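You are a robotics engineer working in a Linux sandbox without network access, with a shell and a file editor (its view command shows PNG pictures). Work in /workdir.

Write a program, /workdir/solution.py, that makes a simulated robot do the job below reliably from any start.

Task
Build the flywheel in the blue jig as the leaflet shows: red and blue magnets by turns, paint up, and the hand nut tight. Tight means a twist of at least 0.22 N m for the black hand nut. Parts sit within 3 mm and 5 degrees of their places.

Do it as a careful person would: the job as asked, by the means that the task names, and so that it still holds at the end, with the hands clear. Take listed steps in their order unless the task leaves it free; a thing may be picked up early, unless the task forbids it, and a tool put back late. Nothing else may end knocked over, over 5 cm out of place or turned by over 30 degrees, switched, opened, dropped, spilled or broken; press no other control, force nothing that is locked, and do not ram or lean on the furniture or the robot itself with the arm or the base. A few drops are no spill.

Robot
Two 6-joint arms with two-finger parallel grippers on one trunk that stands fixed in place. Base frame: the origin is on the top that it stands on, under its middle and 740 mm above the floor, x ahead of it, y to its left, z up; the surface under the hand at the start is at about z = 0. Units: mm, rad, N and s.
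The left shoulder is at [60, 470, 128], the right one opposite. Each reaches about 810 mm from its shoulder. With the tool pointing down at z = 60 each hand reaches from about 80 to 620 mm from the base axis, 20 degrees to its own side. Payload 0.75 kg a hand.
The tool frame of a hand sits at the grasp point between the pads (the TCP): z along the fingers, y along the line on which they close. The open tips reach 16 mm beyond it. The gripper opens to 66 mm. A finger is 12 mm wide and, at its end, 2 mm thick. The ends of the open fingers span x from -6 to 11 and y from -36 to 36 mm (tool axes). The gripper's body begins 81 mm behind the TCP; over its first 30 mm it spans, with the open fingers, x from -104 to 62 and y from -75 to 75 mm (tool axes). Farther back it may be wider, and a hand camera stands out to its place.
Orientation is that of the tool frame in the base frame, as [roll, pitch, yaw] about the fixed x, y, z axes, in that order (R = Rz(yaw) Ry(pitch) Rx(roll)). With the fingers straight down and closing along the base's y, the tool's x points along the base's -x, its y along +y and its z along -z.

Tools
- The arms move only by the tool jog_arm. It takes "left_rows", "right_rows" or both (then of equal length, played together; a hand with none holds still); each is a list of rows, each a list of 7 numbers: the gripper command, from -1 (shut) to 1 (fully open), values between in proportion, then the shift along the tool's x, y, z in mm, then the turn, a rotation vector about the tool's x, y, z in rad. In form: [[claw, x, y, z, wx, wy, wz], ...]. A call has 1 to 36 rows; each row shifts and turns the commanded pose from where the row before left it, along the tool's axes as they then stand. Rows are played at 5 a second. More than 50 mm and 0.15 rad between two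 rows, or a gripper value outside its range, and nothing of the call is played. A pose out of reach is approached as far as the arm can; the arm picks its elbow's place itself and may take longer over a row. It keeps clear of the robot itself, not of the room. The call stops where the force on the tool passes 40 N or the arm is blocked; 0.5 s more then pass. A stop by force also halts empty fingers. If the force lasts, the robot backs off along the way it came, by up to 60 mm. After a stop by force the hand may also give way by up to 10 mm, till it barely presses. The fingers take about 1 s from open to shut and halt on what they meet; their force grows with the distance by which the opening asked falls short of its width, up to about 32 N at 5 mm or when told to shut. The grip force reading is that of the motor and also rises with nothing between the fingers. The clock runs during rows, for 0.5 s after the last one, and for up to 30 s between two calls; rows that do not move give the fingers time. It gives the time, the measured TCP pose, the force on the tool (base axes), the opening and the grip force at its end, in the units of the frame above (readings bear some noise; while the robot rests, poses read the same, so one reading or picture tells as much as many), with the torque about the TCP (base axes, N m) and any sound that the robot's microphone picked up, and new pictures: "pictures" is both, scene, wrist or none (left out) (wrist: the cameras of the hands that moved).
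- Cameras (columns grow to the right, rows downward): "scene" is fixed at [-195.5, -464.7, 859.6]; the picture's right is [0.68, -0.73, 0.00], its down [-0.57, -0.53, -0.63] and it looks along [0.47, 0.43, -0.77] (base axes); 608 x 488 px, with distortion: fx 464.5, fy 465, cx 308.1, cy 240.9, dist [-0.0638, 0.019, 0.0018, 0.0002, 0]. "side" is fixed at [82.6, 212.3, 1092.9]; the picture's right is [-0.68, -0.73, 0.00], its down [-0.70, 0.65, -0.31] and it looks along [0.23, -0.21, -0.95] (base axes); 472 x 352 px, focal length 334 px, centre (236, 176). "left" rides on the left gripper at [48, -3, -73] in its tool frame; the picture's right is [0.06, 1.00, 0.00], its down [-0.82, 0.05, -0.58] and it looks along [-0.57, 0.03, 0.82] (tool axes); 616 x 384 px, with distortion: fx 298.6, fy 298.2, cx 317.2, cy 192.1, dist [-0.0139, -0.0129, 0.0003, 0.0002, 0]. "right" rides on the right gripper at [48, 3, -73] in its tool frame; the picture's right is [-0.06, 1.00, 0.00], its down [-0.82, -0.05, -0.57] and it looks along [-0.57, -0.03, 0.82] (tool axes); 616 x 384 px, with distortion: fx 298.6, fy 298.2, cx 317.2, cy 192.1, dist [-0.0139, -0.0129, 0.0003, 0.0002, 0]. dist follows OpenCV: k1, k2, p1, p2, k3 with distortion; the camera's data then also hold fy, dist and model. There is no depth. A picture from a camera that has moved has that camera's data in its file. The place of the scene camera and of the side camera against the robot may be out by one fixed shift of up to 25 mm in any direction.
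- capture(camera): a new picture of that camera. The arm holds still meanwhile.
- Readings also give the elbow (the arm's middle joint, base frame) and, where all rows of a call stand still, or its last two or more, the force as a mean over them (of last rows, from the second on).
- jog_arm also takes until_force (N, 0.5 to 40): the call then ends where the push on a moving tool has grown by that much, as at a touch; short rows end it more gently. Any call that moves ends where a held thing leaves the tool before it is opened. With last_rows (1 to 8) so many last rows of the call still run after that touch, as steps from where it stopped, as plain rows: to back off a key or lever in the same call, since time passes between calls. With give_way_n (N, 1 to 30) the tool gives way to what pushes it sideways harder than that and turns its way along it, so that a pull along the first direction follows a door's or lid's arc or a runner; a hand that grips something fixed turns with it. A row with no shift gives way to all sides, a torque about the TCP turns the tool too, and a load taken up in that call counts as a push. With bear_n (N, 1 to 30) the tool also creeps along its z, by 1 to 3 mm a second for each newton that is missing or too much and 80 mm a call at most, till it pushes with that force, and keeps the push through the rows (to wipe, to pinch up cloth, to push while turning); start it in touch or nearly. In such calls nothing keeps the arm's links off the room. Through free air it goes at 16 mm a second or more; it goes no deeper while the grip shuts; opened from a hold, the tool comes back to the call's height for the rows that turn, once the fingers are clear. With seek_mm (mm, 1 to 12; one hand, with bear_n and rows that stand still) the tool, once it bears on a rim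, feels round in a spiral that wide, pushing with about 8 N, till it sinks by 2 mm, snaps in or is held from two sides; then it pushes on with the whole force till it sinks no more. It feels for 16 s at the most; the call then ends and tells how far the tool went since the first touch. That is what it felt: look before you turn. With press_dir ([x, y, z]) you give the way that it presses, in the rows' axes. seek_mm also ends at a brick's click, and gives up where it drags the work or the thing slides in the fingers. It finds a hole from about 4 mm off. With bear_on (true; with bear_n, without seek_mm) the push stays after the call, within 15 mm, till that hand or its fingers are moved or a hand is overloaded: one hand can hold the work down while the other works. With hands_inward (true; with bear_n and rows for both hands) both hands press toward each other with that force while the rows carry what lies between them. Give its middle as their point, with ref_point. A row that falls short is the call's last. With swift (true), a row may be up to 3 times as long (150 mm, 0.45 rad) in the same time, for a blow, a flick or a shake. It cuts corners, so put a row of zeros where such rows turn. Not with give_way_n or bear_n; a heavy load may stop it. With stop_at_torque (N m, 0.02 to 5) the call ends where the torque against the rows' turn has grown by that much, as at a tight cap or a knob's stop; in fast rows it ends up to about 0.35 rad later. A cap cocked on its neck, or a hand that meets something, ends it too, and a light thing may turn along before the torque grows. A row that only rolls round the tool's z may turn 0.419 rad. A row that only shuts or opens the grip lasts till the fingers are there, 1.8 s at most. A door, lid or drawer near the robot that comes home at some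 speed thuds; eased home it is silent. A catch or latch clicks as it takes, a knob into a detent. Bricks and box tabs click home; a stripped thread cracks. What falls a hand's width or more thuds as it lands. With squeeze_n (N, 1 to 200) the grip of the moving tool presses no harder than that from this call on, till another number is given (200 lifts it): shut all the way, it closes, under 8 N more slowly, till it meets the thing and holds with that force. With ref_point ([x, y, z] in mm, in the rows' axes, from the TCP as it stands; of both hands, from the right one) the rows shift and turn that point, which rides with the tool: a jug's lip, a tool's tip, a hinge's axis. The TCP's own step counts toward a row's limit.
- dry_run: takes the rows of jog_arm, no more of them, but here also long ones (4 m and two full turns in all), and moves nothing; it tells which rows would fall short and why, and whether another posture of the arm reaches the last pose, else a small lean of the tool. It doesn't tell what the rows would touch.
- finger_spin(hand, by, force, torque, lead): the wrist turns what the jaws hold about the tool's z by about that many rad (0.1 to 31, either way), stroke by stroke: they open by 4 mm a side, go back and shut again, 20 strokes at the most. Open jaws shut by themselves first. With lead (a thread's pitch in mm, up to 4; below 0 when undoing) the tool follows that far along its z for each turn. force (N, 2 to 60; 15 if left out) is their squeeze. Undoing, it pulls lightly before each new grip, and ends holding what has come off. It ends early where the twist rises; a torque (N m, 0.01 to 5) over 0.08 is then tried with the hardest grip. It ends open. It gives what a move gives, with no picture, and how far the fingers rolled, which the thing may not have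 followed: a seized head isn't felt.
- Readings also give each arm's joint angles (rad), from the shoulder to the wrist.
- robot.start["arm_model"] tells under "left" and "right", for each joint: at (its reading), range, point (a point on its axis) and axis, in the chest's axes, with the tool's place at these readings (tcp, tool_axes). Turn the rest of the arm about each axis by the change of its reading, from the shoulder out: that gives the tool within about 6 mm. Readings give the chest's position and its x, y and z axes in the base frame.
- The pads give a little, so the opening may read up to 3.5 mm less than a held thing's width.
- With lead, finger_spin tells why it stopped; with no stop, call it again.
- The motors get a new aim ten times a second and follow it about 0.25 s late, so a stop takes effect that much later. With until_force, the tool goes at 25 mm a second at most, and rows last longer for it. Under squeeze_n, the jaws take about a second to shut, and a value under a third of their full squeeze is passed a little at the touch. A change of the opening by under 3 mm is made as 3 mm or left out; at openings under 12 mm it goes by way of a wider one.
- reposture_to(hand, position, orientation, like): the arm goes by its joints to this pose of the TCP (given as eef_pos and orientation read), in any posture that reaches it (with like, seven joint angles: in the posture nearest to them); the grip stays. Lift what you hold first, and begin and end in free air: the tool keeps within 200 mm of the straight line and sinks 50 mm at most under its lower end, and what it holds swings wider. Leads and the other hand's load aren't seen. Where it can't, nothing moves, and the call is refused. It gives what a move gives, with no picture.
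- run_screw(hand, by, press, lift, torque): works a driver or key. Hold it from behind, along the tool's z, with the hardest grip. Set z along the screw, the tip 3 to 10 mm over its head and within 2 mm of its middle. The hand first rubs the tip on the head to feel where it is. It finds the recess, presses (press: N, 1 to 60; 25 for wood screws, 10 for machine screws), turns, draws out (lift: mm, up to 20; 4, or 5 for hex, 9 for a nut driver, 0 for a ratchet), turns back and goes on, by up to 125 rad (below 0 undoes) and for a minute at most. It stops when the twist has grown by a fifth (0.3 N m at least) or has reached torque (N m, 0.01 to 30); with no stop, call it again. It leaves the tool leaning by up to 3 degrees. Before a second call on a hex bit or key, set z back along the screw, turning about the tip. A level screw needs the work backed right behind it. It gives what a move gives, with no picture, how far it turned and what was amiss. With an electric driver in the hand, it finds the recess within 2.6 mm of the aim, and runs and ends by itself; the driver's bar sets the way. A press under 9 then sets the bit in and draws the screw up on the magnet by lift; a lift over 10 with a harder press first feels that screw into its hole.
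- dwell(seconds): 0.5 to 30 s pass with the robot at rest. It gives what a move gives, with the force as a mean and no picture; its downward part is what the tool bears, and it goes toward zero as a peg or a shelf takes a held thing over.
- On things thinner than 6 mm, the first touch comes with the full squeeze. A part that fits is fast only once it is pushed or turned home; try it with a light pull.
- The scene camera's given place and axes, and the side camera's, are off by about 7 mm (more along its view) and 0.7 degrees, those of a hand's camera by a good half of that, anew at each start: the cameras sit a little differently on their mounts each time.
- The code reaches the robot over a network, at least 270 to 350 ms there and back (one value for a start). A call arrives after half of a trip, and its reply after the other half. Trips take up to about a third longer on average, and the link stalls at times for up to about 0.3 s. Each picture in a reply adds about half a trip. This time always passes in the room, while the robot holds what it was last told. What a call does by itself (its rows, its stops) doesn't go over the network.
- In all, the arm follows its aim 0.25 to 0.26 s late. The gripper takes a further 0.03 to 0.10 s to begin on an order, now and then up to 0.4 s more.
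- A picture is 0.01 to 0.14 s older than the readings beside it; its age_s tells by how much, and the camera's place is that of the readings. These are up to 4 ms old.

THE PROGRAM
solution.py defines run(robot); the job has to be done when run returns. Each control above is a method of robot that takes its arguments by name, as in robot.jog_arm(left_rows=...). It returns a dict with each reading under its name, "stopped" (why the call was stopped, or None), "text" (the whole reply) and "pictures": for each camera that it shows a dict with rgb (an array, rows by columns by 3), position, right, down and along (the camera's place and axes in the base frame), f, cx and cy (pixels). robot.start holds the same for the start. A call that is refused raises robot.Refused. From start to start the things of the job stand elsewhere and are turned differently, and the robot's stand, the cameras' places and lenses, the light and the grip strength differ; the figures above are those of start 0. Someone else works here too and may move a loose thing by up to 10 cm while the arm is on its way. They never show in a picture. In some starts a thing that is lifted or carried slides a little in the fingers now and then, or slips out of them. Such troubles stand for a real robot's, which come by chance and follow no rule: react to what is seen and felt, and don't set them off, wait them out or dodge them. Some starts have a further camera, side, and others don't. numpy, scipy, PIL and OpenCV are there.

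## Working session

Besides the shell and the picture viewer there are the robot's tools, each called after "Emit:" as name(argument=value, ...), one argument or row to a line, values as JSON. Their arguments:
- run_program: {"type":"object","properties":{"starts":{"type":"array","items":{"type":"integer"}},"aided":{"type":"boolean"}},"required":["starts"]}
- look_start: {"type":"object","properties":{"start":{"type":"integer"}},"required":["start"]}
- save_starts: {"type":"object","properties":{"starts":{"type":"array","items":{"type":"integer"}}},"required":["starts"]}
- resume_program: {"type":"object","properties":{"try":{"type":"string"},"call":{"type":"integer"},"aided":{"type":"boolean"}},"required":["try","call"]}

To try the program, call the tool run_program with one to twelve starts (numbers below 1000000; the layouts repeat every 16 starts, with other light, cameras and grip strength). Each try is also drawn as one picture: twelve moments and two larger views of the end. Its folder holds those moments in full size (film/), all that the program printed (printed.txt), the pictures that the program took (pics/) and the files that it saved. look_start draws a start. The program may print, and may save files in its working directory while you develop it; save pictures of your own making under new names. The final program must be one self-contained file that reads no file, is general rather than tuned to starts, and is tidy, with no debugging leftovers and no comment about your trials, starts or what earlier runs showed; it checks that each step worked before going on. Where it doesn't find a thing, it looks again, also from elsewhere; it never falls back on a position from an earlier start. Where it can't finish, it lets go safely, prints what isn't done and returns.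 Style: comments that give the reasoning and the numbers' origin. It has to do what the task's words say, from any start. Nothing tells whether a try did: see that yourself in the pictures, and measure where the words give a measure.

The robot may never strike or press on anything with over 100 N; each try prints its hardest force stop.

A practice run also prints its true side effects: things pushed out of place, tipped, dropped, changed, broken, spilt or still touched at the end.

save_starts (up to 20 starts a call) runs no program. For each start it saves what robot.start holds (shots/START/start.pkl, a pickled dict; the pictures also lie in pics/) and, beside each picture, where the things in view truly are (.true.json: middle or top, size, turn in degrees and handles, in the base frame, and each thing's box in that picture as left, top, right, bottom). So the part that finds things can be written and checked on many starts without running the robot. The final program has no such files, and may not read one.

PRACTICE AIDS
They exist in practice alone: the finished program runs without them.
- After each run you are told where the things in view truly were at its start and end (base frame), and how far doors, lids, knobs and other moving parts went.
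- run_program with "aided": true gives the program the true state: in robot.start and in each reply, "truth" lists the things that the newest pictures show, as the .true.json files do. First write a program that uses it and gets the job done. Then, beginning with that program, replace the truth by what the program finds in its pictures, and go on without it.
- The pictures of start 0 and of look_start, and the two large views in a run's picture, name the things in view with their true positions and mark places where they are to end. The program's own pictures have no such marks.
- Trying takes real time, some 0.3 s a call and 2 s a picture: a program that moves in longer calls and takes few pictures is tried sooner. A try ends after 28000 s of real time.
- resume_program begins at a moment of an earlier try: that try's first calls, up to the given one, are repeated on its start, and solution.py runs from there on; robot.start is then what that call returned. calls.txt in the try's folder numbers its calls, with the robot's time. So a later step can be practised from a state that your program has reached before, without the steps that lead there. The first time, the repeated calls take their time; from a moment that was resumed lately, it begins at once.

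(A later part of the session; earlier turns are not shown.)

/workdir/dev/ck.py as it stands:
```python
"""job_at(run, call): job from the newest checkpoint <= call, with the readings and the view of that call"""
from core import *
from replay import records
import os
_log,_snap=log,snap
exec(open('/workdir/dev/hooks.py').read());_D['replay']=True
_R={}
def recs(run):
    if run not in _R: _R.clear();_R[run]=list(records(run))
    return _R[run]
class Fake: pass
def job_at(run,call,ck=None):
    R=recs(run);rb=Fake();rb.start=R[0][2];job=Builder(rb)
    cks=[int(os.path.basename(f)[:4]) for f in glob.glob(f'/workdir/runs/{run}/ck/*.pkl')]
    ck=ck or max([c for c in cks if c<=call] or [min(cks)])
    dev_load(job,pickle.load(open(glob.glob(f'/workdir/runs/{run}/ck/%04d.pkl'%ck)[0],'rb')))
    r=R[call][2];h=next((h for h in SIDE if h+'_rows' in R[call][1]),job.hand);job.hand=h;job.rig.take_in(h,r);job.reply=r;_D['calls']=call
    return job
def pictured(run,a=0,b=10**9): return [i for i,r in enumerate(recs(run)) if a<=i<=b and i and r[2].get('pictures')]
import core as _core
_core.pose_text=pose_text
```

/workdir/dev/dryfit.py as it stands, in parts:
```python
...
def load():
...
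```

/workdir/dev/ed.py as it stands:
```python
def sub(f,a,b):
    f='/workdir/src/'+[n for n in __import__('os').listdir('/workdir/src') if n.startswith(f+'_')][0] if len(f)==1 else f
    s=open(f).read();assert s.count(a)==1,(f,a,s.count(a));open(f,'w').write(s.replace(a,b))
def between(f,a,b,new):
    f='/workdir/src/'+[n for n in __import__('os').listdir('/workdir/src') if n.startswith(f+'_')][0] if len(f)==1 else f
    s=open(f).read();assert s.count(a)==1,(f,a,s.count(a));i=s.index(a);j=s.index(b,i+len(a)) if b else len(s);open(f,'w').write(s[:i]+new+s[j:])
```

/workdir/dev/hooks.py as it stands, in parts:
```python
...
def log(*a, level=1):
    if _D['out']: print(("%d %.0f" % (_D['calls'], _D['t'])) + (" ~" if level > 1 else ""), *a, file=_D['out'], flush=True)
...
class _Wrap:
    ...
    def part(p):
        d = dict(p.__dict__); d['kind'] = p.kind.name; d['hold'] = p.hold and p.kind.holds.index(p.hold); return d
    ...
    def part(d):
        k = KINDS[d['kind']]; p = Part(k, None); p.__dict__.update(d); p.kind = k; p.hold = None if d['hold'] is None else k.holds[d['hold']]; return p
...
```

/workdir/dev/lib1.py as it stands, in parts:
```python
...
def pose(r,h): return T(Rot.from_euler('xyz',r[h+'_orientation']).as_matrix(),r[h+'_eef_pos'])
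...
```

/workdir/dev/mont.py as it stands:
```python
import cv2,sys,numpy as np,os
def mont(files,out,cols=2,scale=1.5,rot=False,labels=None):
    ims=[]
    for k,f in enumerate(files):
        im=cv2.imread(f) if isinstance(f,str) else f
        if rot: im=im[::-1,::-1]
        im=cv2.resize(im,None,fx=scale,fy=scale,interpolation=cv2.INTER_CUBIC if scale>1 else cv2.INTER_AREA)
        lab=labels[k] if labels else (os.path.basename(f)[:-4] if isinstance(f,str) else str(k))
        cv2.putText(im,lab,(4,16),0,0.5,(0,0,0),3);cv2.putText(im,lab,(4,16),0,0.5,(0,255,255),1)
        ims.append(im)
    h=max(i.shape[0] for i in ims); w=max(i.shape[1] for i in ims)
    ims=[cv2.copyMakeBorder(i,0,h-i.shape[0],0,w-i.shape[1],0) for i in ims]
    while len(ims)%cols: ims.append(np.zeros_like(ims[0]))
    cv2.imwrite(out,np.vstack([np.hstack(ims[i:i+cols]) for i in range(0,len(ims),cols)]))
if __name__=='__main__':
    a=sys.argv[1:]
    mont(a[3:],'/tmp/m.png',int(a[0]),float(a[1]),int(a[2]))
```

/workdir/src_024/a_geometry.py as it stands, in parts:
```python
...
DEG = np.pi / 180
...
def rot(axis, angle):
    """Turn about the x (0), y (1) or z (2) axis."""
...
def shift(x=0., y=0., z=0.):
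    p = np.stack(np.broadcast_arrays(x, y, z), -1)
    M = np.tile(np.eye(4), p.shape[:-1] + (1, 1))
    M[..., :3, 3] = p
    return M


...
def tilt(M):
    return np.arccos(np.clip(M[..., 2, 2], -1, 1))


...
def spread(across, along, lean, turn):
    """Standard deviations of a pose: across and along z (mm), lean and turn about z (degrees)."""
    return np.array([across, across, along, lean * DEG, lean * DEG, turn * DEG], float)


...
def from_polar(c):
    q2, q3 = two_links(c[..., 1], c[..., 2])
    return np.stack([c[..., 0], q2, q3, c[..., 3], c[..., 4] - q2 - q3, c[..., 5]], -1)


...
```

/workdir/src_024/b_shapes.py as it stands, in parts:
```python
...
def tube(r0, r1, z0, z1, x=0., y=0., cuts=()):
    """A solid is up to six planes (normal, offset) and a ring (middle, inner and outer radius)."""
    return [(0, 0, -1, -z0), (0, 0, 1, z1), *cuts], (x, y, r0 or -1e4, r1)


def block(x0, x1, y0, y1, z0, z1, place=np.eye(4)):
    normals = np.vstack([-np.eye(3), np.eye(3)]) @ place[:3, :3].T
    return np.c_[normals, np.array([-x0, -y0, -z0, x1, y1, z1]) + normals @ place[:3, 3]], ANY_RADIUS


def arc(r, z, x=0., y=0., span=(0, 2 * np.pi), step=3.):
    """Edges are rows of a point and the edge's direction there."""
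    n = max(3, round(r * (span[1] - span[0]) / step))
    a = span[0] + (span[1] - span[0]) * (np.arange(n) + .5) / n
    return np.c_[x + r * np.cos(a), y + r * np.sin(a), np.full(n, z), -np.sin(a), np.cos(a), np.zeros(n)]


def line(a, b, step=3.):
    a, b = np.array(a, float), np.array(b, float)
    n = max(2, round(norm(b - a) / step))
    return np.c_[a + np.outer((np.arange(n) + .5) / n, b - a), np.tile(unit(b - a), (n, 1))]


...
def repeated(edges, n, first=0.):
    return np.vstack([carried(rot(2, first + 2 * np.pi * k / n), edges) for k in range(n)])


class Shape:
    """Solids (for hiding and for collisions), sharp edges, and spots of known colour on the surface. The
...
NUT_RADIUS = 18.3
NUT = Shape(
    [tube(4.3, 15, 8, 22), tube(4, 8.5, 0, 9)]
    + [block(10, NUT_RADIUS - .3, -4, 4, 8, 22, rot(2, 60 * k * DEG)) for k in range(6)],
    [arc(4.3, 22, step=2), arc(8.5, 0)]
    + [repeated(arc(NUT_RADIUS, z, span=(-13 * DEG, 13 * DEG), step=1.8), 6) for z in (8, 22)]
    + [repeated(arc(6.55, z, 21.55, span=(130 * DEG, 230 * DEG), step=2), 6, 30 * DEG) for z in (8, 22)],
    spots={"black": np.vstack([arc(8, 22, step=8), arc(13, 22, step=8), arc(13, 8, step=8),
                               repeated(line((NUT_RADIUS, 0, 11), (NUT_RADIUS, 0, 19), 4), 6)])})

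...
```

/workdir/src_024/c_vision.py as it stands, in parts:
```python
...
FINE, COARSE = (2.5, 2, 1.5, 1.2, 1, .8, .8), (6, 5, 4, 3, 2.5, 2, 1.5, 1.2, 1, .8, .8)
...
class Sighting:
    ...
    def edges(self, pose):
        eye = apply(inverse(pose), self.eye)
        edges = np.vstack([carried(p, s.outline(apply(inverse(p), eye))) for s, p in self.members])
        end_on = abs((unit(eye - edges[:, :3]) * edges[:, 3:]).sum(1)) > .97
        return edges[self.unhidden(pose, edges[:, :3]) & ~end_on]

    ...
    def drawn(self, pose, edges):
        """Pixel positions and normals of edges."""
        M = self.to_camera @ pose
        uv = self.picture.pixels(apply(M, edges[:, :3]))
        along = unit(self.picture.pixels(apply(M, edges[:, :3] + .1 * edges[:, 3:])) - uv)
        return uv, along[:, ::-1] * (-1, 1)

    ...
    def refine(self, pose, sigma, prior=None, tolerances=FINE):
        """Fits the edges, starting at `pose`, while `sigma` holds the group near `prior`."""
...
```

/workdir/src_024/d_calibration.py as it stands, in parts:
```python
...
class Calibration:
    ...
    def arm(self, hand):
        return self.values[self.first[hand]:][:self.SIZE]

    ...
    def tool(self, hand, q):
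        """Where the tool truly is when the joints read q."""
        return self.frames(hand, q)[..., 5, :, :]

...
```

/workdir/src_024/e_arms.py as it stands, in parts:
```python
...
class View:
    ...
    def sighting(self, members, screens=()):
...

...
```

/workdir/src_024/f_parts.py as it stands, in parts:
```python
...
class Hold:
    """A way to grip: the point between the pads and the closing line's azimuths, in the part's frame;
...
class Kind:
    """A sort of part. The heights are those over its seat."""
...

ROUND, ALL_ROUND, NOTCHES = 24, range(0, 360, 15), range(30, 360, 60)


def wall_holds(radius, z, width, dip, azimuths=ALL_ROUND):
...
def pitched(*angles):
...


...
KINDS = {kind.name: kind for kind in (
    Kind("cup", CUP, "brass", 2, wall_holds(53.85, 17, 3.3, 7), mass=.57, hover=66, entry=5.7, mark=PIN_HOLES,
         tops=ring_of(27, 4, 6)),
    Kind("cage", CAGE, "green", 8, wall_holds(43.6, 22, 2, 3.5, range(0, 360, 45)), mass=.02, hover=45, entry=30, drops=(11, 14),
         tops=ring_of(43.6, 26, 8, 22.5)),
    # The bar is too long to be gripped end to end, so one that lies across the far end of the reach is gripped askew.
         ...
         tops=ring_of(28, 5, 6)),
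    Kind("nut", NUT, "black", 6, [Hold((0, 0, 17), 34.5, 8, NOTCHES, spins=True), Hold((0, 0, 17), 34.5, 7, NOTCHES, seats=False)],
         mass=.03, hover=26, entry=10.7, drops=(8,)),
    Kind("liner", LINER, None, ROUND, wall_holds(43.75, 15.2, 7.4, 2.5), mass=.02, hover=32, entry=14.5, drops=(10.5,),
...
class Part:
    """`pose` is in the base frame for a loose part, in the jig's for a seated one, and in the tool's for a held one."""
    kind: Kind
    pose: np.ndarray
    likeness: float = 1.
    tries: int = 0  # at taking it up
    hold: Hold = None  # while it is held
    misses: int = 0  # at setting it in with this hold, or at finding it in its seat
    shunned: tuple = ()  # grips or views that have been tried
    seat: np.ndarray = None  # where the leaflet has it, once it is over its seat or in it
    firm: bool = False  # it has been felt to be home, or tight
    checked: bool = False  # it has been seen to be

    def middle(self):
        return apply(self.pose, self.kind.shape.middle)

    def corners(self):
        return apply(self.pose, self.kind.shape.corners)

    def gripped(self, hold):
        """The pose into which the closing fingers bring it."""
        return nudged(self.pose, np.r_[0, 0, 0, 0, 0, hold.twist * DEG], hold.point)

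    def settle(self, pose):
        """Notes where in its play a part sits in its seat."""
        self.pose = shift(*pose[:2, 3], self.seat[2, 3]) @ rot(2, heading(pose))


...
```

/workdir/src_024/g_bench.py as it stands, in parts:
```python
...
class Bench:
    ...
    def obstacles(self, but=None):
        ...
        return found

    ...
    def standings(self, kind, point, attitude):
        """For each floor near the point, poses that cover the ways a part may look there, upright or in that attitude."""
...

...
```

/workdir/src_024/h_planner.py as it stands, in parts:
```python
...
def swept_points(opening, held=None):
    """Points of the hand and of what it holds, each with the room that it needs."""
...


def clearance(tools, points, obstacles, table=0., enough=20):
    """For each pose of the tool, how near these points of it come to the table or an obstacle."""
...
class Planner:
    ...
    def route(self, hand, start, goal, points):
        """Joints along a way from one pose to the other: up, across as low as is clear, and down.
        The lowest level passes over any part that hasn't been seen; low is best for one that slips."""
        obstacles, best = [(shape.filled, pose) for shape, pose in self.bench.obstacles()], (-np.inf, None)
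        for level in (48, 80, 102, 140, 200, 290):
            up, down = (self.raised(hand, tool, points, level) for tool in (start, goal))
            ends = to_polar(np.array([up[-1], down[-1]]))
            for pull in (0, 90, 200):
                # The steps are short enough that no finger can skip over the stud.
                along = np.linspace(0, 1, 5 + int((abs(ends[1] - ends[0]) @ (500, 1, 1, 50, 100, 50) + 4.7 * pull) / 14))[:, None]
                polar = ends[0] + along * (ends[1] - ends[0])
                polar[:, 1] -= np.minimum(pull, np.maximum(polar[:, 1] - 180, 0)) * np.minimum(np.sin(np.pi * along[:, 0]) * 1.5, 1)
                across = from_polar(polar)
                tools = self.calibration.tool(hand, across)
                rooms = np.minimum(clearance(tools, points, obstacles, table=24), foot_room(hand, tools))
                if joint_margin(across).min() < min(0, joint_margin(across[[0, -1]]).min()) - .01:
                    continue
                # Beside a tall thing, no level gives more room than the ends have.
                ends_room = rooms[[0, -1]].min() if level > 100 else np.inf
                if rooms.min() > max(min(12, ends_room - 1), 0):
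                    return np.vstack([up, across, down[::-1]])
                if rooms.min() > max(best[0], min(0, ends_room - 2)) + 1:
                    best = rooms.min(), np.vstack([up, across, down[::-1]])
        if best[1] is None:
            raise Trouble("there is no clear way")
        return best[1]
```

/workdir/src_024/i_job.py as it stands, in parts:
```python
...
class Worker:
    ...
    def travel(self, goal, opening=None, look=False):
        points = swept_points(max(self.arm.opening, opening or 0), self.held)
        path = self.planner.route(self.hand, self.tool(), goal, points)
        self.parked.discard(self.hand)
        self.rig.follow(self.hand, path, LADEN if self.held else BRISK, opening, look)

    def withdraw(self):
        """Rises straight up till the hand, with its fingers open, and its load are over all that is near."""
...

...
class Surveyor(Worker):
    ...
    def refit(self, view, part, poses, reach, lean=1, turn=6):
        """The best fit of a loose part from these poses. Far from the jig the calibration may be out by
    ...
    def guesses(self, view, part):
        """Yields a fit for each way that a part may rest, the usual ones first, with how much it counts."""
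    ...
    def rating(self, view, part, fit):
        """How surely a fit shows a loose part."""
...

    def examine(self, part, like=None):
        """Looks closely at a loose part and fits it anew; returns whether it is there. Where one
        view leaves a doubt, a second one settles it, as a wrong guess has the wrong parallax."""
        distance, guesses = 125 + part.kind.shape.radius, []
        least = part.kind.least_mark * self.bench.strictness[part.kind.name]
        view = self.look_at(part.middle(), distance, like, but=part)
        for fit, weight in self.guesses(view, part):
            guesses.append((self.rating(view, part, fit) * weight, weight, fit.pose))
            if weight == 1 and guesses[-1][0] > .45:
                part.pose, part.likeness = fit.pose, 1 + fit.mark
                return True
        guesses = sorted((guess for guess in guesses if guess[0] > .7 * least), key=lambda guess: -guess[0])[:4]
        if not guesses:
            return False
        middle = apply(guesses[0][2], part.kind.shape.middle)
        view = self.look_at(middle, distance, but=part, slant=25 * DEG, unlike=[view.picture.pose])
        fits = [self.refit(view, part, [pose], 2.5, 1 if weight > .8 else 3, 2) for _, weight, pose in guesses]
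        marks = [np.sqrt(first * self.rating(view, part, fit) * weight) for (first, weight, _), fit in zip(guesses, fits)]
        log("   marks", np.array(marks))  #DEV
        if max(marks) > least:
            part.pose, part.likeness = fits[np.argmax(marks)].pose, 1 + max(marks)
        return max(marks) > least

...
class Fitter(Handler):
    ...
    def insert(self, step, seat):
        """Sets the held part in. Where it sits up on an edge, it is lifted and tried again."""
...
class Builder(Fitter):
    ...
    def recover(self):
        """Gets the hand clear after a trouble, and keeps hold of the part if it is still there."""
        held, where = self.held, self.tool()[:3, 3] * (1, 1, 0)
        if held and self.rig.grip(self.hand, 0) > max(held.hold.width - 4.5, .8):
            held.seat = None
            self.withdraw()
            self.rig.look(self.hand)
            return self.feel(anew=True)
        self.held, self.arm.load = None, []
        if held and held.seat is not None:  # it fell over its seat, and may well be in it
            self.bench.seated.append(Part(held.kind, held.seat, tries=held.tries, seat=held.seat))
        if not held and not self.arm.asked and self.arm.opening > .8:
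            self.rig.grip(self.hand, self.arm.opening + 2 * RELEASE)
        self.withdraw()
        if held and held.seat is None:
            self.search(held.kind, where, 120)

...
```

View /tmp/m.png

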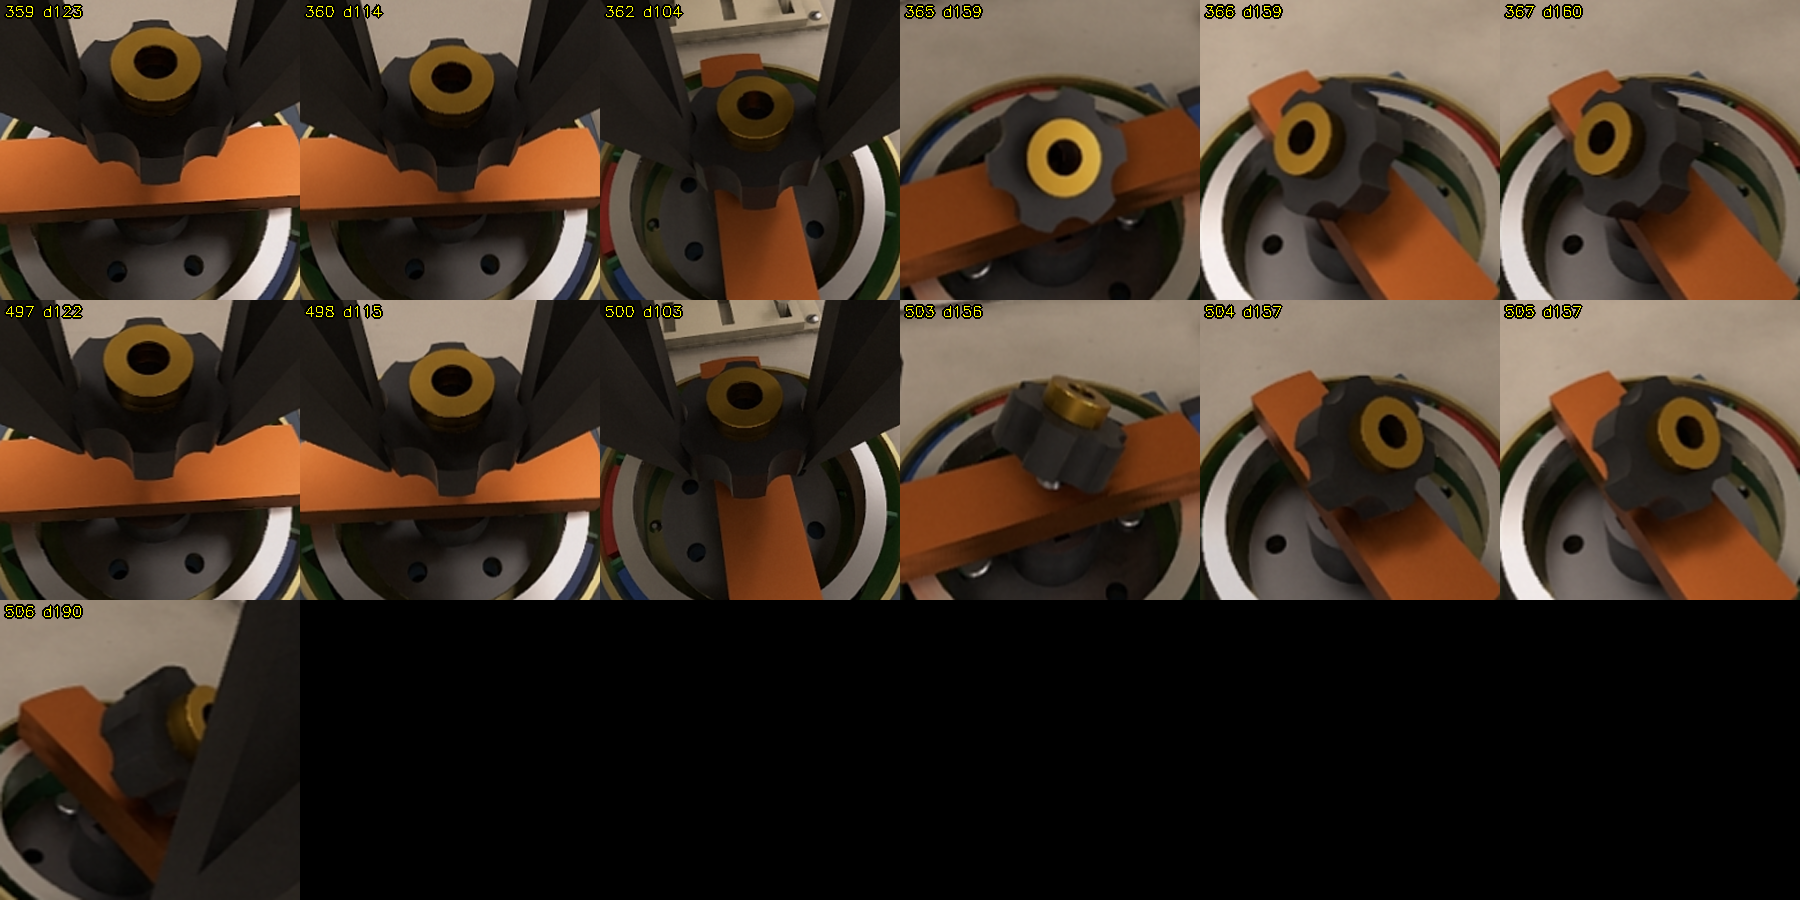

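```bash
cd /workdir/dev; export OMP_NUM_THREADS=1; python3 - <<'E'
from ed import *
sub('i','''        points = swept_points(max(self.arm.opening, opening or 0), self.held)
        path = self.planner.route(self.hand, self.tool(), goal, points)
''','''        """The fingers open or close on the way, so all that they sweep has to be free, at the start too."""
        change = 0 if opening is None else opening - self.arm.opening
        widths = self.arm.opening + np.linspace(0, change, int(abs(change) + 22) // 12)
        points = np.vstack([swept_points(width, self.held) for width in widths])
        if len(widths) > 1 and clearance(self.tool()[None], points, self.bench.obstacles())[0] < 3:
            log("   rising first")  #DEV
            self.withdraw()
        path = self.planner.route(self.hand, self.tool(), goal, points)
''')
between('h','''            for pull in (0, 90, 200):''','''                across = from_polar(polar)''','''            # A detour draws the arm in, or swings it toward the front and so away from the pole.
            for pull, swing in ((0, 0), (90, 0), (200, 0), (0, .25)):
                # The steps are short enough that no finger can skip over the stud.
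                length = abs(ends[1] - ends[0]) @ (500, 1, 1, 50, 100, 50) + 4.7 * (pull + 800 * swing)
                along = np.linspace(0, 1, 5 + int(length / 14))
                polar, bulge = ends[0] + np.outer(along, ends[1] - ends[0]), np.minimum(1.5 * np.sin(np.pi * along), 1)
                polar[:, 0] *= 1 - swing * bulge
                polar[:, 1] -= np.clip(polar[:, 1] - 180, 0, pull) * bulge
''')
sub('i','''            held.seat = None
            self.withdraw()
''','''            # Counting the trouble leads to other plans, should it recur.
            held.seat, held.tries, held.misses = None, held.tries + 1, held.misses + 1
            self.withdraw()
''')
sub('i','''        least = part.kind.least_mark * self.bench.strictness[part.kind.name]
''','''        # Less is asked of one that a close look has borne out before, as it may show badly from the gripping side.
        least = part.kind.least_mark * (.6 if part.likeness > 1 else self.bench.strictness[part.kind.name])
''')
sub('f','''    likeness: float = 1.
''','''    likeness: float = 1.  # over 1 once it has been seen from close by
''')
E
grep -n "tumbled" ../src/*.py; grep -n "def search" -B2 -A42 ../src/c_vision.py; grep -n "def slide" -A40 ../src/c_vision.py | head -70
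```

```text
../src/f_parts.py:49:    tumbled: tuple = ()  # the ways it can lie, other than upright
../src/f_parts.py:111:                mass=.03, hover=42, entry=28.5, drops=(16, 18), tumbled=pitched(90, -90, 180), laid=pitched(90, -90, 110, -110),
../src/f_parts.py:135:         mass=.01, hover=34, entry=17, drops=(7, 11), tumbled=pitched(80, 62, 180), laid=pitched(80, 115, 130),
../src/g_bench.py:254:        return [shift(*point[:2], z) @ looks for z in self.floors(point, attitude is None and bool(kind.tumbled))]
../src/g_bench.py:276:        """What looks like a part of the kind in this view, as (likeness, pose, view). A thorough search includes tumbled ones."""
../src/g_bench.py:280:            for attitude in (None, *kind.tumbled * thorough):
../src/i_job.py:206:        for attitude in (None, *kind.tumbled):
../src/i_job.py:499:            if part.checked and part.kind.tumbled:
../src/i_job.py:560:        least = .2 if part.kind.tumbled else .08 if part.firm else .15
240-        return total / (.75 * seen + .25 * count + 1)
241-
242:    def search(self, poses, reach, keep=1):
243-        """The likeliest of the poses, each slid into place, as (likeness, pose), best first.
244-        The look of a thing changes as it slides, so the better ones are drawn anew and slid again."""
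245-        found = sorted((self.slide(pose, reach) for pose in poses), key=lambda f: -f[0])
246-        if reach > 4:
247-            found = sorted((self.slide(pose, 3) for _, pose in found[:max(keep, 8)]), key=lambda f: -f[0])
248-        return found[:keep]
249-
250-    def match(self, uv, normals, tolerance):
251-        """For each model point, the way along its normal to the likeliest edge, and its weight (0 to 1)."""
252-        steps = np.arange(-1, 1.01, 1 / round(5 * max(tolerance, 1))) * 2.5 * max(tolerance, 1)
253-        at = uv[:, None] + normals[:, None] * steps[:, None]
254-        along = normals[:, None, ::-1] * (-1.2, 1.2)
255-
256-        def slope(gradient, points):
257-            return sample(gradient[0], points) * normals[:, None, :1] + sample(gradient[1], points) * normals[:, None, 1:]
258-
259-        fine = norm(sum(slope(self.picture.gradients[0], at + k * along) for k in (-1, 0, 1))) / 3 ** 1.5
260-        coarse = norm(slope(self.picture.gradients[1], at)) / 3 ** .5
261-        before, peak, after = fine[:, :-2], fine[:, 1:-1], fine[:, 2:]
262-        between = np.clip(.5 * (before - after) / np.minimum(before - 2 * peak + after, -1e-6), -1, 1)
263-        offsets = steps[1:-1] + between * (steps[1] - steps[0])
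264-        sharp = np.maximum(peak - coarse[:, 1:-1], 0) ** 2
265-        weights = ((peak >= before) & (peak > after)) * np.exp(-.5 * (offsets / tolerance) ** 2)
266-        weights *= sharp / (sharp + (1.5 * self.picture.faintest) ** 2)
267-        best = np.arange(len(uv)), weights.argmax(1)
268-        return offsets[best], weights[best]
269-
270-    def refine(self, pose, sigma, prior=None, tolerances=FINE):
271-        """Fits the edges, starting at `pose`, while `sigma` holds the group near `prior`."""
272-        prior = pose if prior is None else prior
273-        fit, edges = Fit(pose), None
274-        for i, tolerance in enumerate(tolerances):
275-            if i % 3 == 0:
276-                edges = self.edges(pose)
277-                shown = len(edges)
278-                edges = edges[self.usable(self.drawn(pose, edges)[0])]
279-            if len(edges) < 8:
280-                return Fit(pose)
281-            uv, normals = self.drawn(pose, edges)
282-            offsets, weights = self.match(uv, normals, tolerance)
283-            points = apply(pose, edges[:, :3])
284-            moved = self.picture.pixels(apply(self.to_camera, points + .01 * np.eye(3)[:, None]))
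204:    def slide(self, pose, reach):
205-        """Slides the group's image by up to `reach` mm. Returns the best likeness (0 to 1) and the pose for it."""
206-        picture, M = self.picture, self.to_camera @ pose
207-        middle = apply(M, self.middle)
208-        r = int(np.clip(reach * picture.focal[0] / max(middle[2], 30), 1, 90))
209-        stride = 1 + r // 24
210-        uv, normals = self.drawn(pose, self.edges(pose))
211-        bins = np.round(np.arctan2(normals[:, 1], normals[:, 0]) * DIRECTIONS / np.pi).astype(int) % DIRECTIONS
212-        edge_terms = [(picture.edge_maps[k], uv[bins == k]) for k in range(DIRECTIONS)]
213-        colour_terms = [(picture.colour(c), picture.pixels(apply(M, p))) for c, p in self.spots(pose)]
214-        likeness = self.mean_of(edge_terms, r, stride)
215-        if colour_terms:
216-            likeness = likeness * (.25 + .75 * self.mean_of(colour_terms, r, stride))
217-        row, column = np.unravel_index(likeness.argmax(), likeness.shape)
218-        ray = picture.rays(picture.pixels(middle) + stride * np.array([column, row]) - r)
219-        # A held part keeps its distance from the camera, a resting one its height.
220-        level = UP if self.held else self.to_camera[:3, 2]
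221-        move = ray * (middle @ level) / (ray @ level + 1e-9) - middle
222-        return likeness.max(), shift(*self.to_camera[:3, :3].T @ move) @ pose
223-
224-    def mean_of(self, terms, r, stride):
225-        """For each shift, the mean of the maps under their points. A point that can't be seen counts
226-        as a little against, so that a mere corner that happens to fit doesn't win."""
227-        height, width = self.picture.free.shape
228-        steps = np.arange(-r, r + 1, stride)
229-        (total, seen), count = np.zeros((2, len(steps), len(steps))), 0
230-        for image, uv in terms:
231-            count += len(uv)
232-            if len(uv):
233-                u, v = (np.clip(uv[:, i], -999, 1999).round().astype(int)[:, None] + steps for i in (0, 1))
234-                ok = ((v >= 2) & (v < height - 2))[:, :, None] & ((u >= 2) & (u < width - 2))[:, None, :]
235-                index = np.clip(v, 0, height - 1)[:, :, None] * width + np.clip(u, 0, width - 1)[:, None, :]
236-                if not self.held:
237-                    ok &= self.picture.free.take(index) > 0
238-                total += (image.take(index) * ok).sum(0) / 255
239-                seen += ok.sum(0)
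240-        return total / (.75 * seen + .25 * count + 1)
241-
242-    def search(self, poses, reach, keep=1):
243-        """The likeliest of the poses, each slid into place, as (likeness, pose), best first.
244-        The look of a thing changes as it slides, so the better ones are drawn anew and slid again."""
```

```bash
cd /workdir/dev; export OMP_NUM_THREADS=1; python3 - <<'E'
from ed import *
sub('f','''    tumbled: tuple = ()''','''    racked: bool = False  # it is thin enough to stand in a rack
    tumbled: tuple = ()''')
sub('f','''drops=(16, 18), tumbled=pitched(90, -90, 180), laid=pitched(90, -90, 110, -110),
                tops=''','''drops=(16, 18), racked=True, tumbled=pitched(90, -90, 180),
                laid=pitched(90, -90, 110, -110), tops=''')
sub('f','''drops=(7, 11), tumbled''','''drops=(7, 11), racked=True, tumbled''')
sub('g','''attitude is None and bool(kind.tumbled))''','''attitude is None and kind.racked)''')
sub('i','''if part.checked and part.kind.tumbled:''','''if part.checked and part.kind.racked:''')
sub('i','''least = .2 if part.kind.tumbled else''','''least = .2 if part.kind.racked else''')
sub('f','''    Kind("nut", NUT, "black", 6, [Hold((0, 0, 17), 34.5, 8, NOTCHES, spins=True), Hold((0, 0, 17), 34.5, 7, NOTCHES, seats=False)],
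         mass=.03, hover=26, entry=10.7, drops=(8,)),''','''    # On its edge the nut stands on two lobes, and is gripped by another two. It leans by 39 degrees on its boss and a lobe.
    Kind("nut", NUT, "black", 6,
         [Hold((0, 0, 17), 34.5, 8, NOTCHES, spins=True), Hold((0, 0, 16), 34.5, 6, NOTCHES, seats=False),
          Hold((0, 0, 15), 2 * NUT_RADIUS, 4, range(0, 360, 60), seats=False, cost=1)],
         mass=.03, hover=26, entry=10.7, drops=(8,), tumbled=(*pitched(180, 39), ON_EDGE), laid=(ON_EDGE,)),''')
sub('f','''ROUND, ALL_ROUND, NOTCHES = 24, range(0, 360, 15), range(30, 360, 60)
''','''ROUND, ALL_ROUND, NOTCHES = 24, range(0, 360, 15), range(30, 360, 60)
ON_EDGE = rot(1, 90 * DEG) @ rot(2, 30 * DEG)
''')
sub('b','''[arc(4.3, 22, step=2), arc(8.5, 0)]''','''[arc(4.3, 22, step=2), arc(8.5, 0, step=2), arc(4, 0, step=2)]''')
sub('b','''repeated(line((NUT_RADIUS, 0, 11), (NUT_RADIUS, 0, 19), 4), 6)])})''','''repeated(line((NUT_RADIUS, 0, 11), (NUT_RADIUS, 0, 19), 4), 6)]),
           "brass": arc(6.3, 0, step=4)})''')
E
cat > /tmp/t.py <<'E'
import sys; sys.path.insert(0,'/workdir/dev')
from ck import *
import core
ims=[]
for n,at in ((349,(455,-257,0)),(350,(455,-257,0)),(351,(455,-257,0)),(352,(455,-257,0)),(489,(128.5,-58.4,0)),(490,(128.5,-58.4,0)),(327,None),(328,None)):
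    job=job_at('024_start148',n)
    if at is None: at=[p for p in job.bench.loose if p.kind.name=='nut'][0].pose[:3,3]
    job.bench.loose=[p for p in job.bench.loose if p.kind.name!='nut']
    part=Part(KINDS['nut'],shift(*at)); v=job.rig.view
    g=[(job.rating(v,part,f)*w,f) for f,w in job.guesses(v,part)]
    print(n,['%.2f t%.0f z%.1f'%(m,tilt(f.pose)/DEG,f.pose[2,3]) for m,f in g])
    f=max(g,key=lambda x:x[0])[1]
    s=v.sighting(NUT); uv=s.drawn(f.pose,s.edges(f.pose))[0]; k=4
    im=cv2.resize(v.picture.rgb[...,::-1],None,fx=k,fy=k,interpolation=cv2.INTER_CUBIC)
    for u in (uv+.5)*k: cv2.circle(im,tuple(int(x) for x in u),2,(255,0,255),-1)
    c=((uv.mean(0))*k); ims.append(cv2.getRectSubPix(im,(440,440),tuple(map(float,c)))[::-1,::-1].copy())
mont(ims,'/tmp/m.png',4,1)
E
python3 /tmp/t.py
```

```text
349 ['0.36 t1 z-4.3', '0.41 t179 z24.2', '0.08 t39 z3.2', '0.03 t90 z17.6', '0.06 t0 z-0.6', '0.36 t174 z24.9', '0.32 t7 z-4.7']
350 ['0.20 t2 z-3.3', '0.37 t180 z23.0', '0.08 t38 z3.6', '0.07 t90 z17.3', '0.06 t2 z-0.6', '0.27 t176 z22.8', '0.23 t1 z-5.6']
351 ['0.19 t0 z-4.9', '0.26 t180 z24.0', '0.11 t38 z3.0', '0.05 t91 z17.5', '0.04 t0 z0.5', '0.23 t177 z25.9', '0.11 t9 z-3.8']
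352 ['0.24 t1 z-4.2', '0.37 t179 z23.3', '0.05 t39 z5.0', '0.08 t91 z16.5', '0.05 t1 z-0.2', '0.31 t175 z23.8', '0.23 t1 z-5.5']
489 ['0.19 t0 z-4.9', '0.29 t180 z24.1', '0.08 t39 z3.6', '0.05 t90 z17.6', '0.04 t0 z0.2', '0.25 t177 z25.3', '0.13 t7 z-4.2']
490 ['0.39 t0 z-5.5', '0.48 t179 z23.2', '0.05 t39 z5.5', '0.06 t92 z17.6', '0.03 t0 z-0.3', '0.42 t179 z23.5', '0.33 t0 z-6.1']Traceback (most recent call last):
  File "/tmp/t.py", line 10, in <module>
    g=[(job.rating(v,part,f)*w,f) for f,w in job.guesses(v,part)]
                                             ~~~~~~~~~~~^^^^^^^^
  File "/workdir/src/i_job.py", line 208, in guesses
    fits.append(self.refit(view, part, poses, reach))
                ~~~~~~~~~~^^^^^^^^^^^^^^^^^^^^^^^^^^
  File "/workdir/src/i_job.py", line 192, in refit
    sighting = view.update().sighting(kind.shape, self.bench.screens(part.middle(), part))
               ^^^^^^^^^^^
AttributeError: 'NoneType' object has no attribute 'update'
```

View /tmp/m.png

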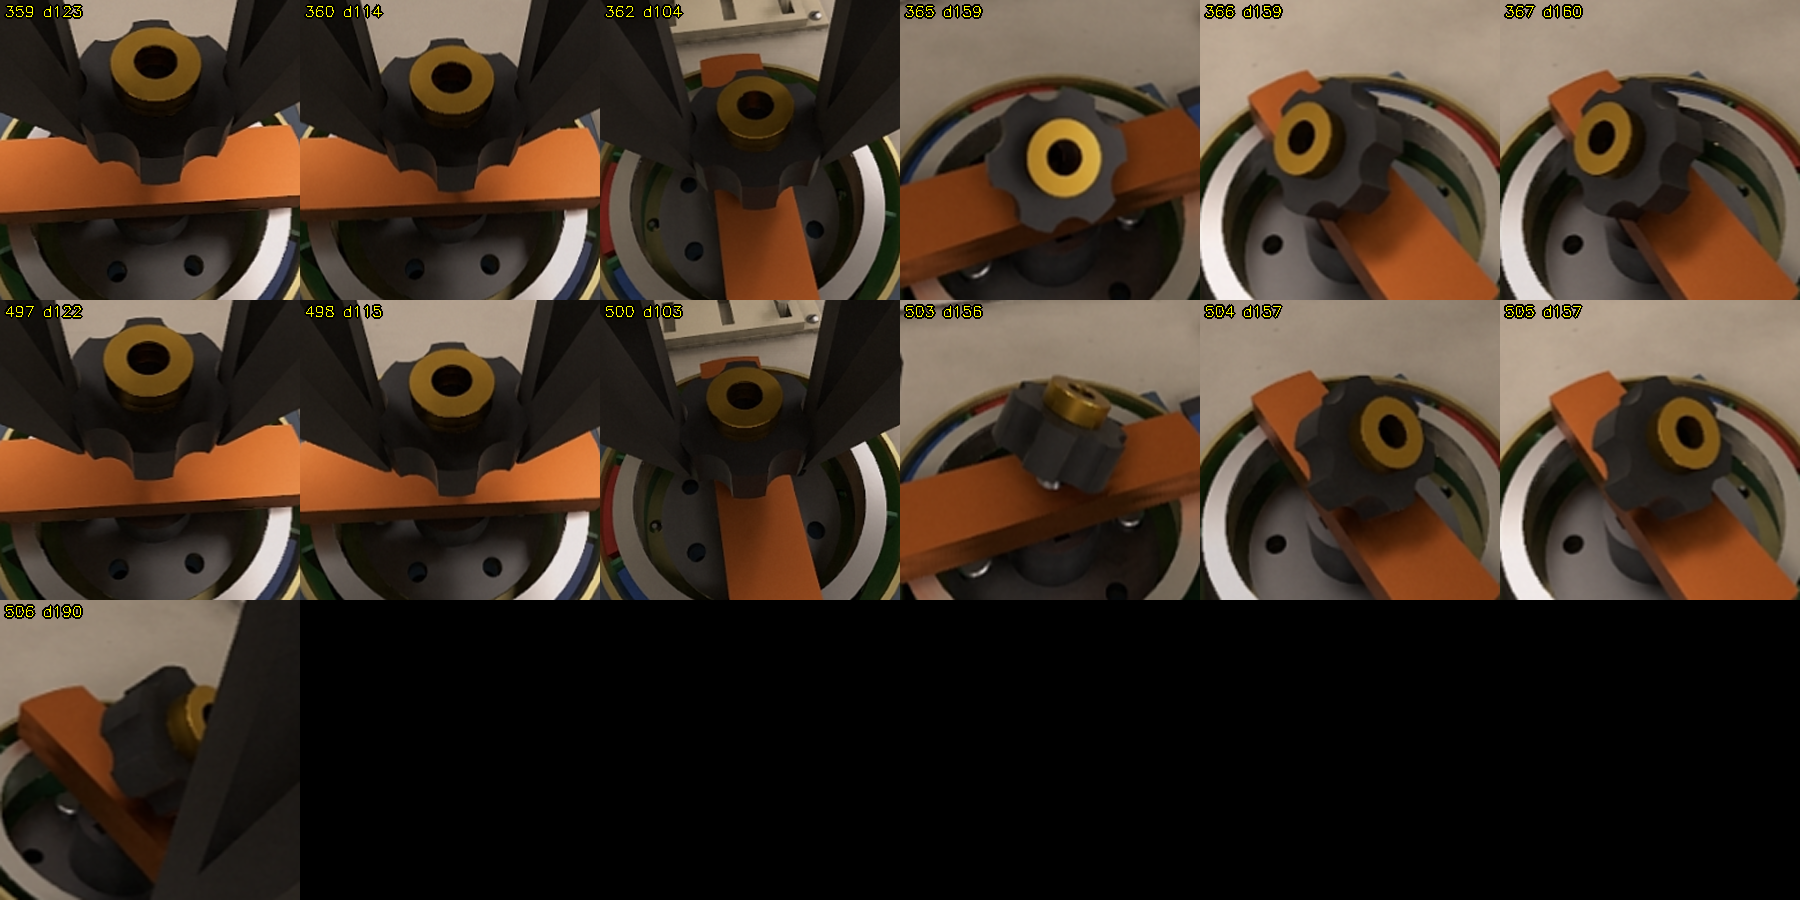

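```bash
cd /workdir/dev; export OMP_NUM_THREADS=1; sed -i 's/(327,None),(328,None)/(328,None)/' /tmp/t.py; python3 /tmp/t.py | tail -1
```

```text
328 ['0.61 t1 z0.9', '0.00 t178 z29.1', '0.11 t39 z4.2', '0.04 t90 z17.3', '0.03 t0 z-0.2', '0.50 t6 z0.6', '0.00 t171 z30.0']
```

View /tmp/m.png

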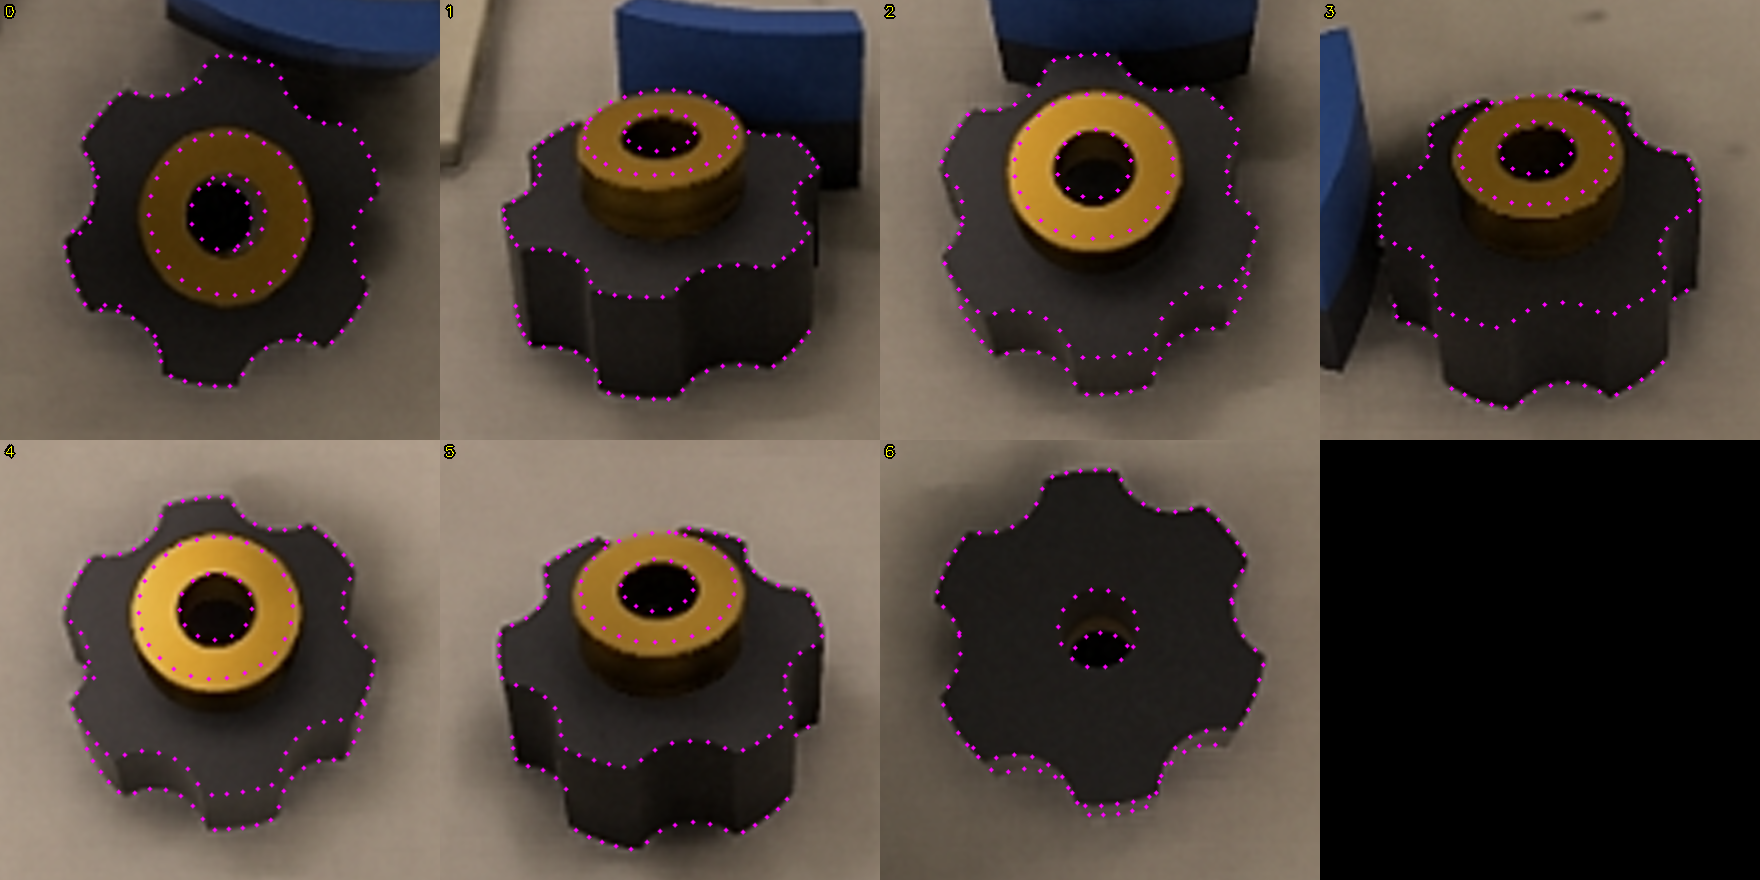

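```bash
cd /workdir/dev; export OMP_NUM_THREADS=1; cat > /tmp/t.py <<'E'
import sys; sys.path.insert(0,'/workdir/dev')
from ck import *
def nut(rb,zb,zk,rh):
    return Shape([tube(4.3, 15, zk, 22), tube(rh, rb, zb, 9)]+[block(10, NUT_RADIUS - .3, -4, 4, zk, 22, rot(2, 60 * k * DEG)) for k in range(6)],
    [arc(4.3, 22, step=2), arc(rb, zb, step=2), arc(rh, zb, step=2)]
    + [repeated(arc(NUT_RADIUS, z, span=(-13 * DEG, 13 * DEG), step=1.8), 6) for z in (zk, 22)]
    + [repeated(arc(6.55, z, 21.55, span=(130 * DEG, 230 * DEG), step=2), 6, 30 * DEG) for z in (zk, 22)])
V=[]
for n,at in ((349,(455,-257,0)),(350,(455,-257,0)),(351,(455,-257,0)),(352,(455,-257,0)),(489,(128.5,-58.4,0)),(490,(128.5,-58.4,0))):
    job=job_at('024_start148',n)
    job.bench.loose=[p for p in job.bench.loose if p.kind.name!='nut']
    part=Part(KINDS['nut'],shift(*at)); v=job.rig.view
    f=job.refit(v,part,job.bench.standings(part.kind,part.middle(),part.kind.tumbled[0])[0],18)
    V.append((v,f.pose))
def score(p):
    s=nut(*p); fs=[v.sighting(s).refine(pose,spread(2,2,1,3),tolerances=COARSE[3:]) for v,pose in V]
    return np.mean([f.support for f in fs]),[round(f.pose[2,3],1) for f in fs]
p=[9.3,1,8,4.2]
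for it in range(2):
  for i,vals in enumerate(([8.5,9,9.2,9.4,9.6,9.8,10],[-1,0,.5,1,1.5,2],[7,7.5,8,8.5,9,9.5,10],[3.8,4,4.2,4.4])):
    r=[]
    for x in vals: q=list(p);q[i]=x;r.append(score(q)[0])
    p[i]=vals[int(np.argmax(r))];print(i,np.round(r,3),p)
print(score(p))
E
python3 /tmp/t.py
```

```text
0 [0.66 0.78 0.82 0.83 0.8  0.74 0.69] [9.4, 1, 8, 4.2]
1 [0.68 0.74 0.8  0.83 0.83 0.78] [9.4, 1, 8, 4.2]
2 [0.75 0.81 0.83 0.79 0.73 0.69 0.66] [9.4, 1, 8, 4.2]
3 [0.79 0.81 0.83 0.84] [9.4, 1, 8, 4.4]
0 [0.67 0.78 0.83 0.84 0.81 0.76 0.7 ] [9.4, 1, 8, 4.4]
1 [0.67 0.75 0.81 0.84 0.83 0.79] [9.4, 1, 8, 4.4]
2 [0.76 0.82 0.84 0.8  0.73 0.68 0.66] [9.4, 1, 8, 4.4]
3 [0.79 0.81 0.83 0.84] [9.4, 1, 8, 4.4]
(np.float64(0.8400405712991651), [np.float64(24.0), np.float64(23.3), np.float64(23.9), np.float64(23.4), np.float64(24.0), np.float64(23.4)])
```

```bash
cd /workdir; grep -l nut shots/*/pics/*true.json | head -1 | xargs python3 -c "
import json,sys
d=json.load(open(sys.argv[1])); d=d if isinstance(d,list) else d.get('things',d)
print([t for t in d if 'nut' in t['name']])"; grep -h "   nut 0" runs/023_*/out.txt runs/024_start1{46,51,62}/out.txt | cut -c1-80; grep -h "check seated" runs/023_*/out.txt | tail -3 >/dev/null; for r in runs/023_*; do tail -30 $r/out.txt | grep "check seated" | tail -1 | cut -c1-100; done
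```

```text
362 1140    nut 0.51 [-0.1 1.0 6.4|-0.6 -0.1 19.6]
340 1110    nut 0.32 [-0.7 0.1 6.2|-0.0 -0.3 23.9]
357 1139    nut 0.42 [-0.6 0.3 6.1|-0.5 -0.4 31.0]
346 1060    nut 0.56 [-0.0 0.8 6.2|-0.4 -0.1 4.4]
327 1064    nut 0.44 [-0.1 0.7 6.2|-0.3 -0.7 15.7]
424 1436    nut 0.30 [-0.8 0.4 6.2|-0.3 -0.1 18.6]
335 1079    nut 0.37 [-0.4 0.5 6.1|-0.3 -0.1 22.1]
368 1180    nut 0.34 [0.1 0.9 5.9|-0.0 -0.3 18.5]
365 1182    nut 0.29 [-0.9 0.3 6.3|-0.2 -0.7 17.3]
354 1123    nut 0.35 [1.4 -0.5 7.1|0.1 -0.0 16.2]
381 1296    nut 0.20 [-0.4 1.1 6.1|-0.6 -0.1 8.8]
421 1377    nut 0.37 [1.6 -0.2 7.0|-0.3 0.0 16.4]
357 1150    nut 0.34 [-0.2 0.7 6.1|-0.3 -0.4 9.9]
440 1298    check seated 0.37 = 0.44 0.86, 1.00 [0.7 0.2 -0.1|-0.2 0.1 -112.2] proud 0.37 = 0.44 0.8
423 1284    check seated 0.22 = 0.32 0.69, 1.00 [0.5 -0.9 -0.4|-0.1 0.3 -113.9] proud 0.22 = 0.32 0.
439 1304    check seated 0.26 = 0.34 0.77, 1.00 [1.0 -0.3 -0.4|-0.3 0.6 -116.8] proud 0.27 = 0.34 0.
412 1203    check seated 0.44 = 0.54 0.80, 1.00 [-0.5 -0.7 -0.2|0.2 0.2 -116.9] proud 0.44 = 0.54 0.
392 1202    check seated 0.37 = 0.48 0.77, 1.00 [-0.1 -0.9 -0.3|0.1 0.2 -113.4] proud 0.37 = 0.47 0.
505 1605    check seated 0.28 = 0.43 0.65, 1.00 [0.3 -0.3 0.1|-0.2 0.2 -111.3] proud 0.28 = 0.43 0.6
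399 1222    check seated 0.31 = 0.51 0.62, 1.00 [-0.3 -0.6 -0.4|0.1 0.1 -111.3] proud 0.29 = 0.51 0.
447 1348    check seated 0.22 = 0.33 0.68, 1.00 [1.1 -0.1 -0.5|-0.4 0.4 -115.4] proud 0.23 = 0.33 0.
444 1336    check seated 0.20 = 0.30 0.67, 1.00 [0.6 -0.3 -0.3|-0.2 0.3 -116.3] proud 0.20 = 0.30 0.
421 1264    check seated 0.45 = 0.66 0.68, 1.00 [-0.9 0.6 -0.3|0.0 -0.3 -112.5] proud 0.45 = 0.65 0.Traceback (most recent call last):
  File "<string>", line 3, in <module>
    d=json.load(open(sys.argv[1])); d=d if isinstance(d,list) else d.get('things',d)
                     ~~~~~~~~^^^
IndexError: list index out of range
```

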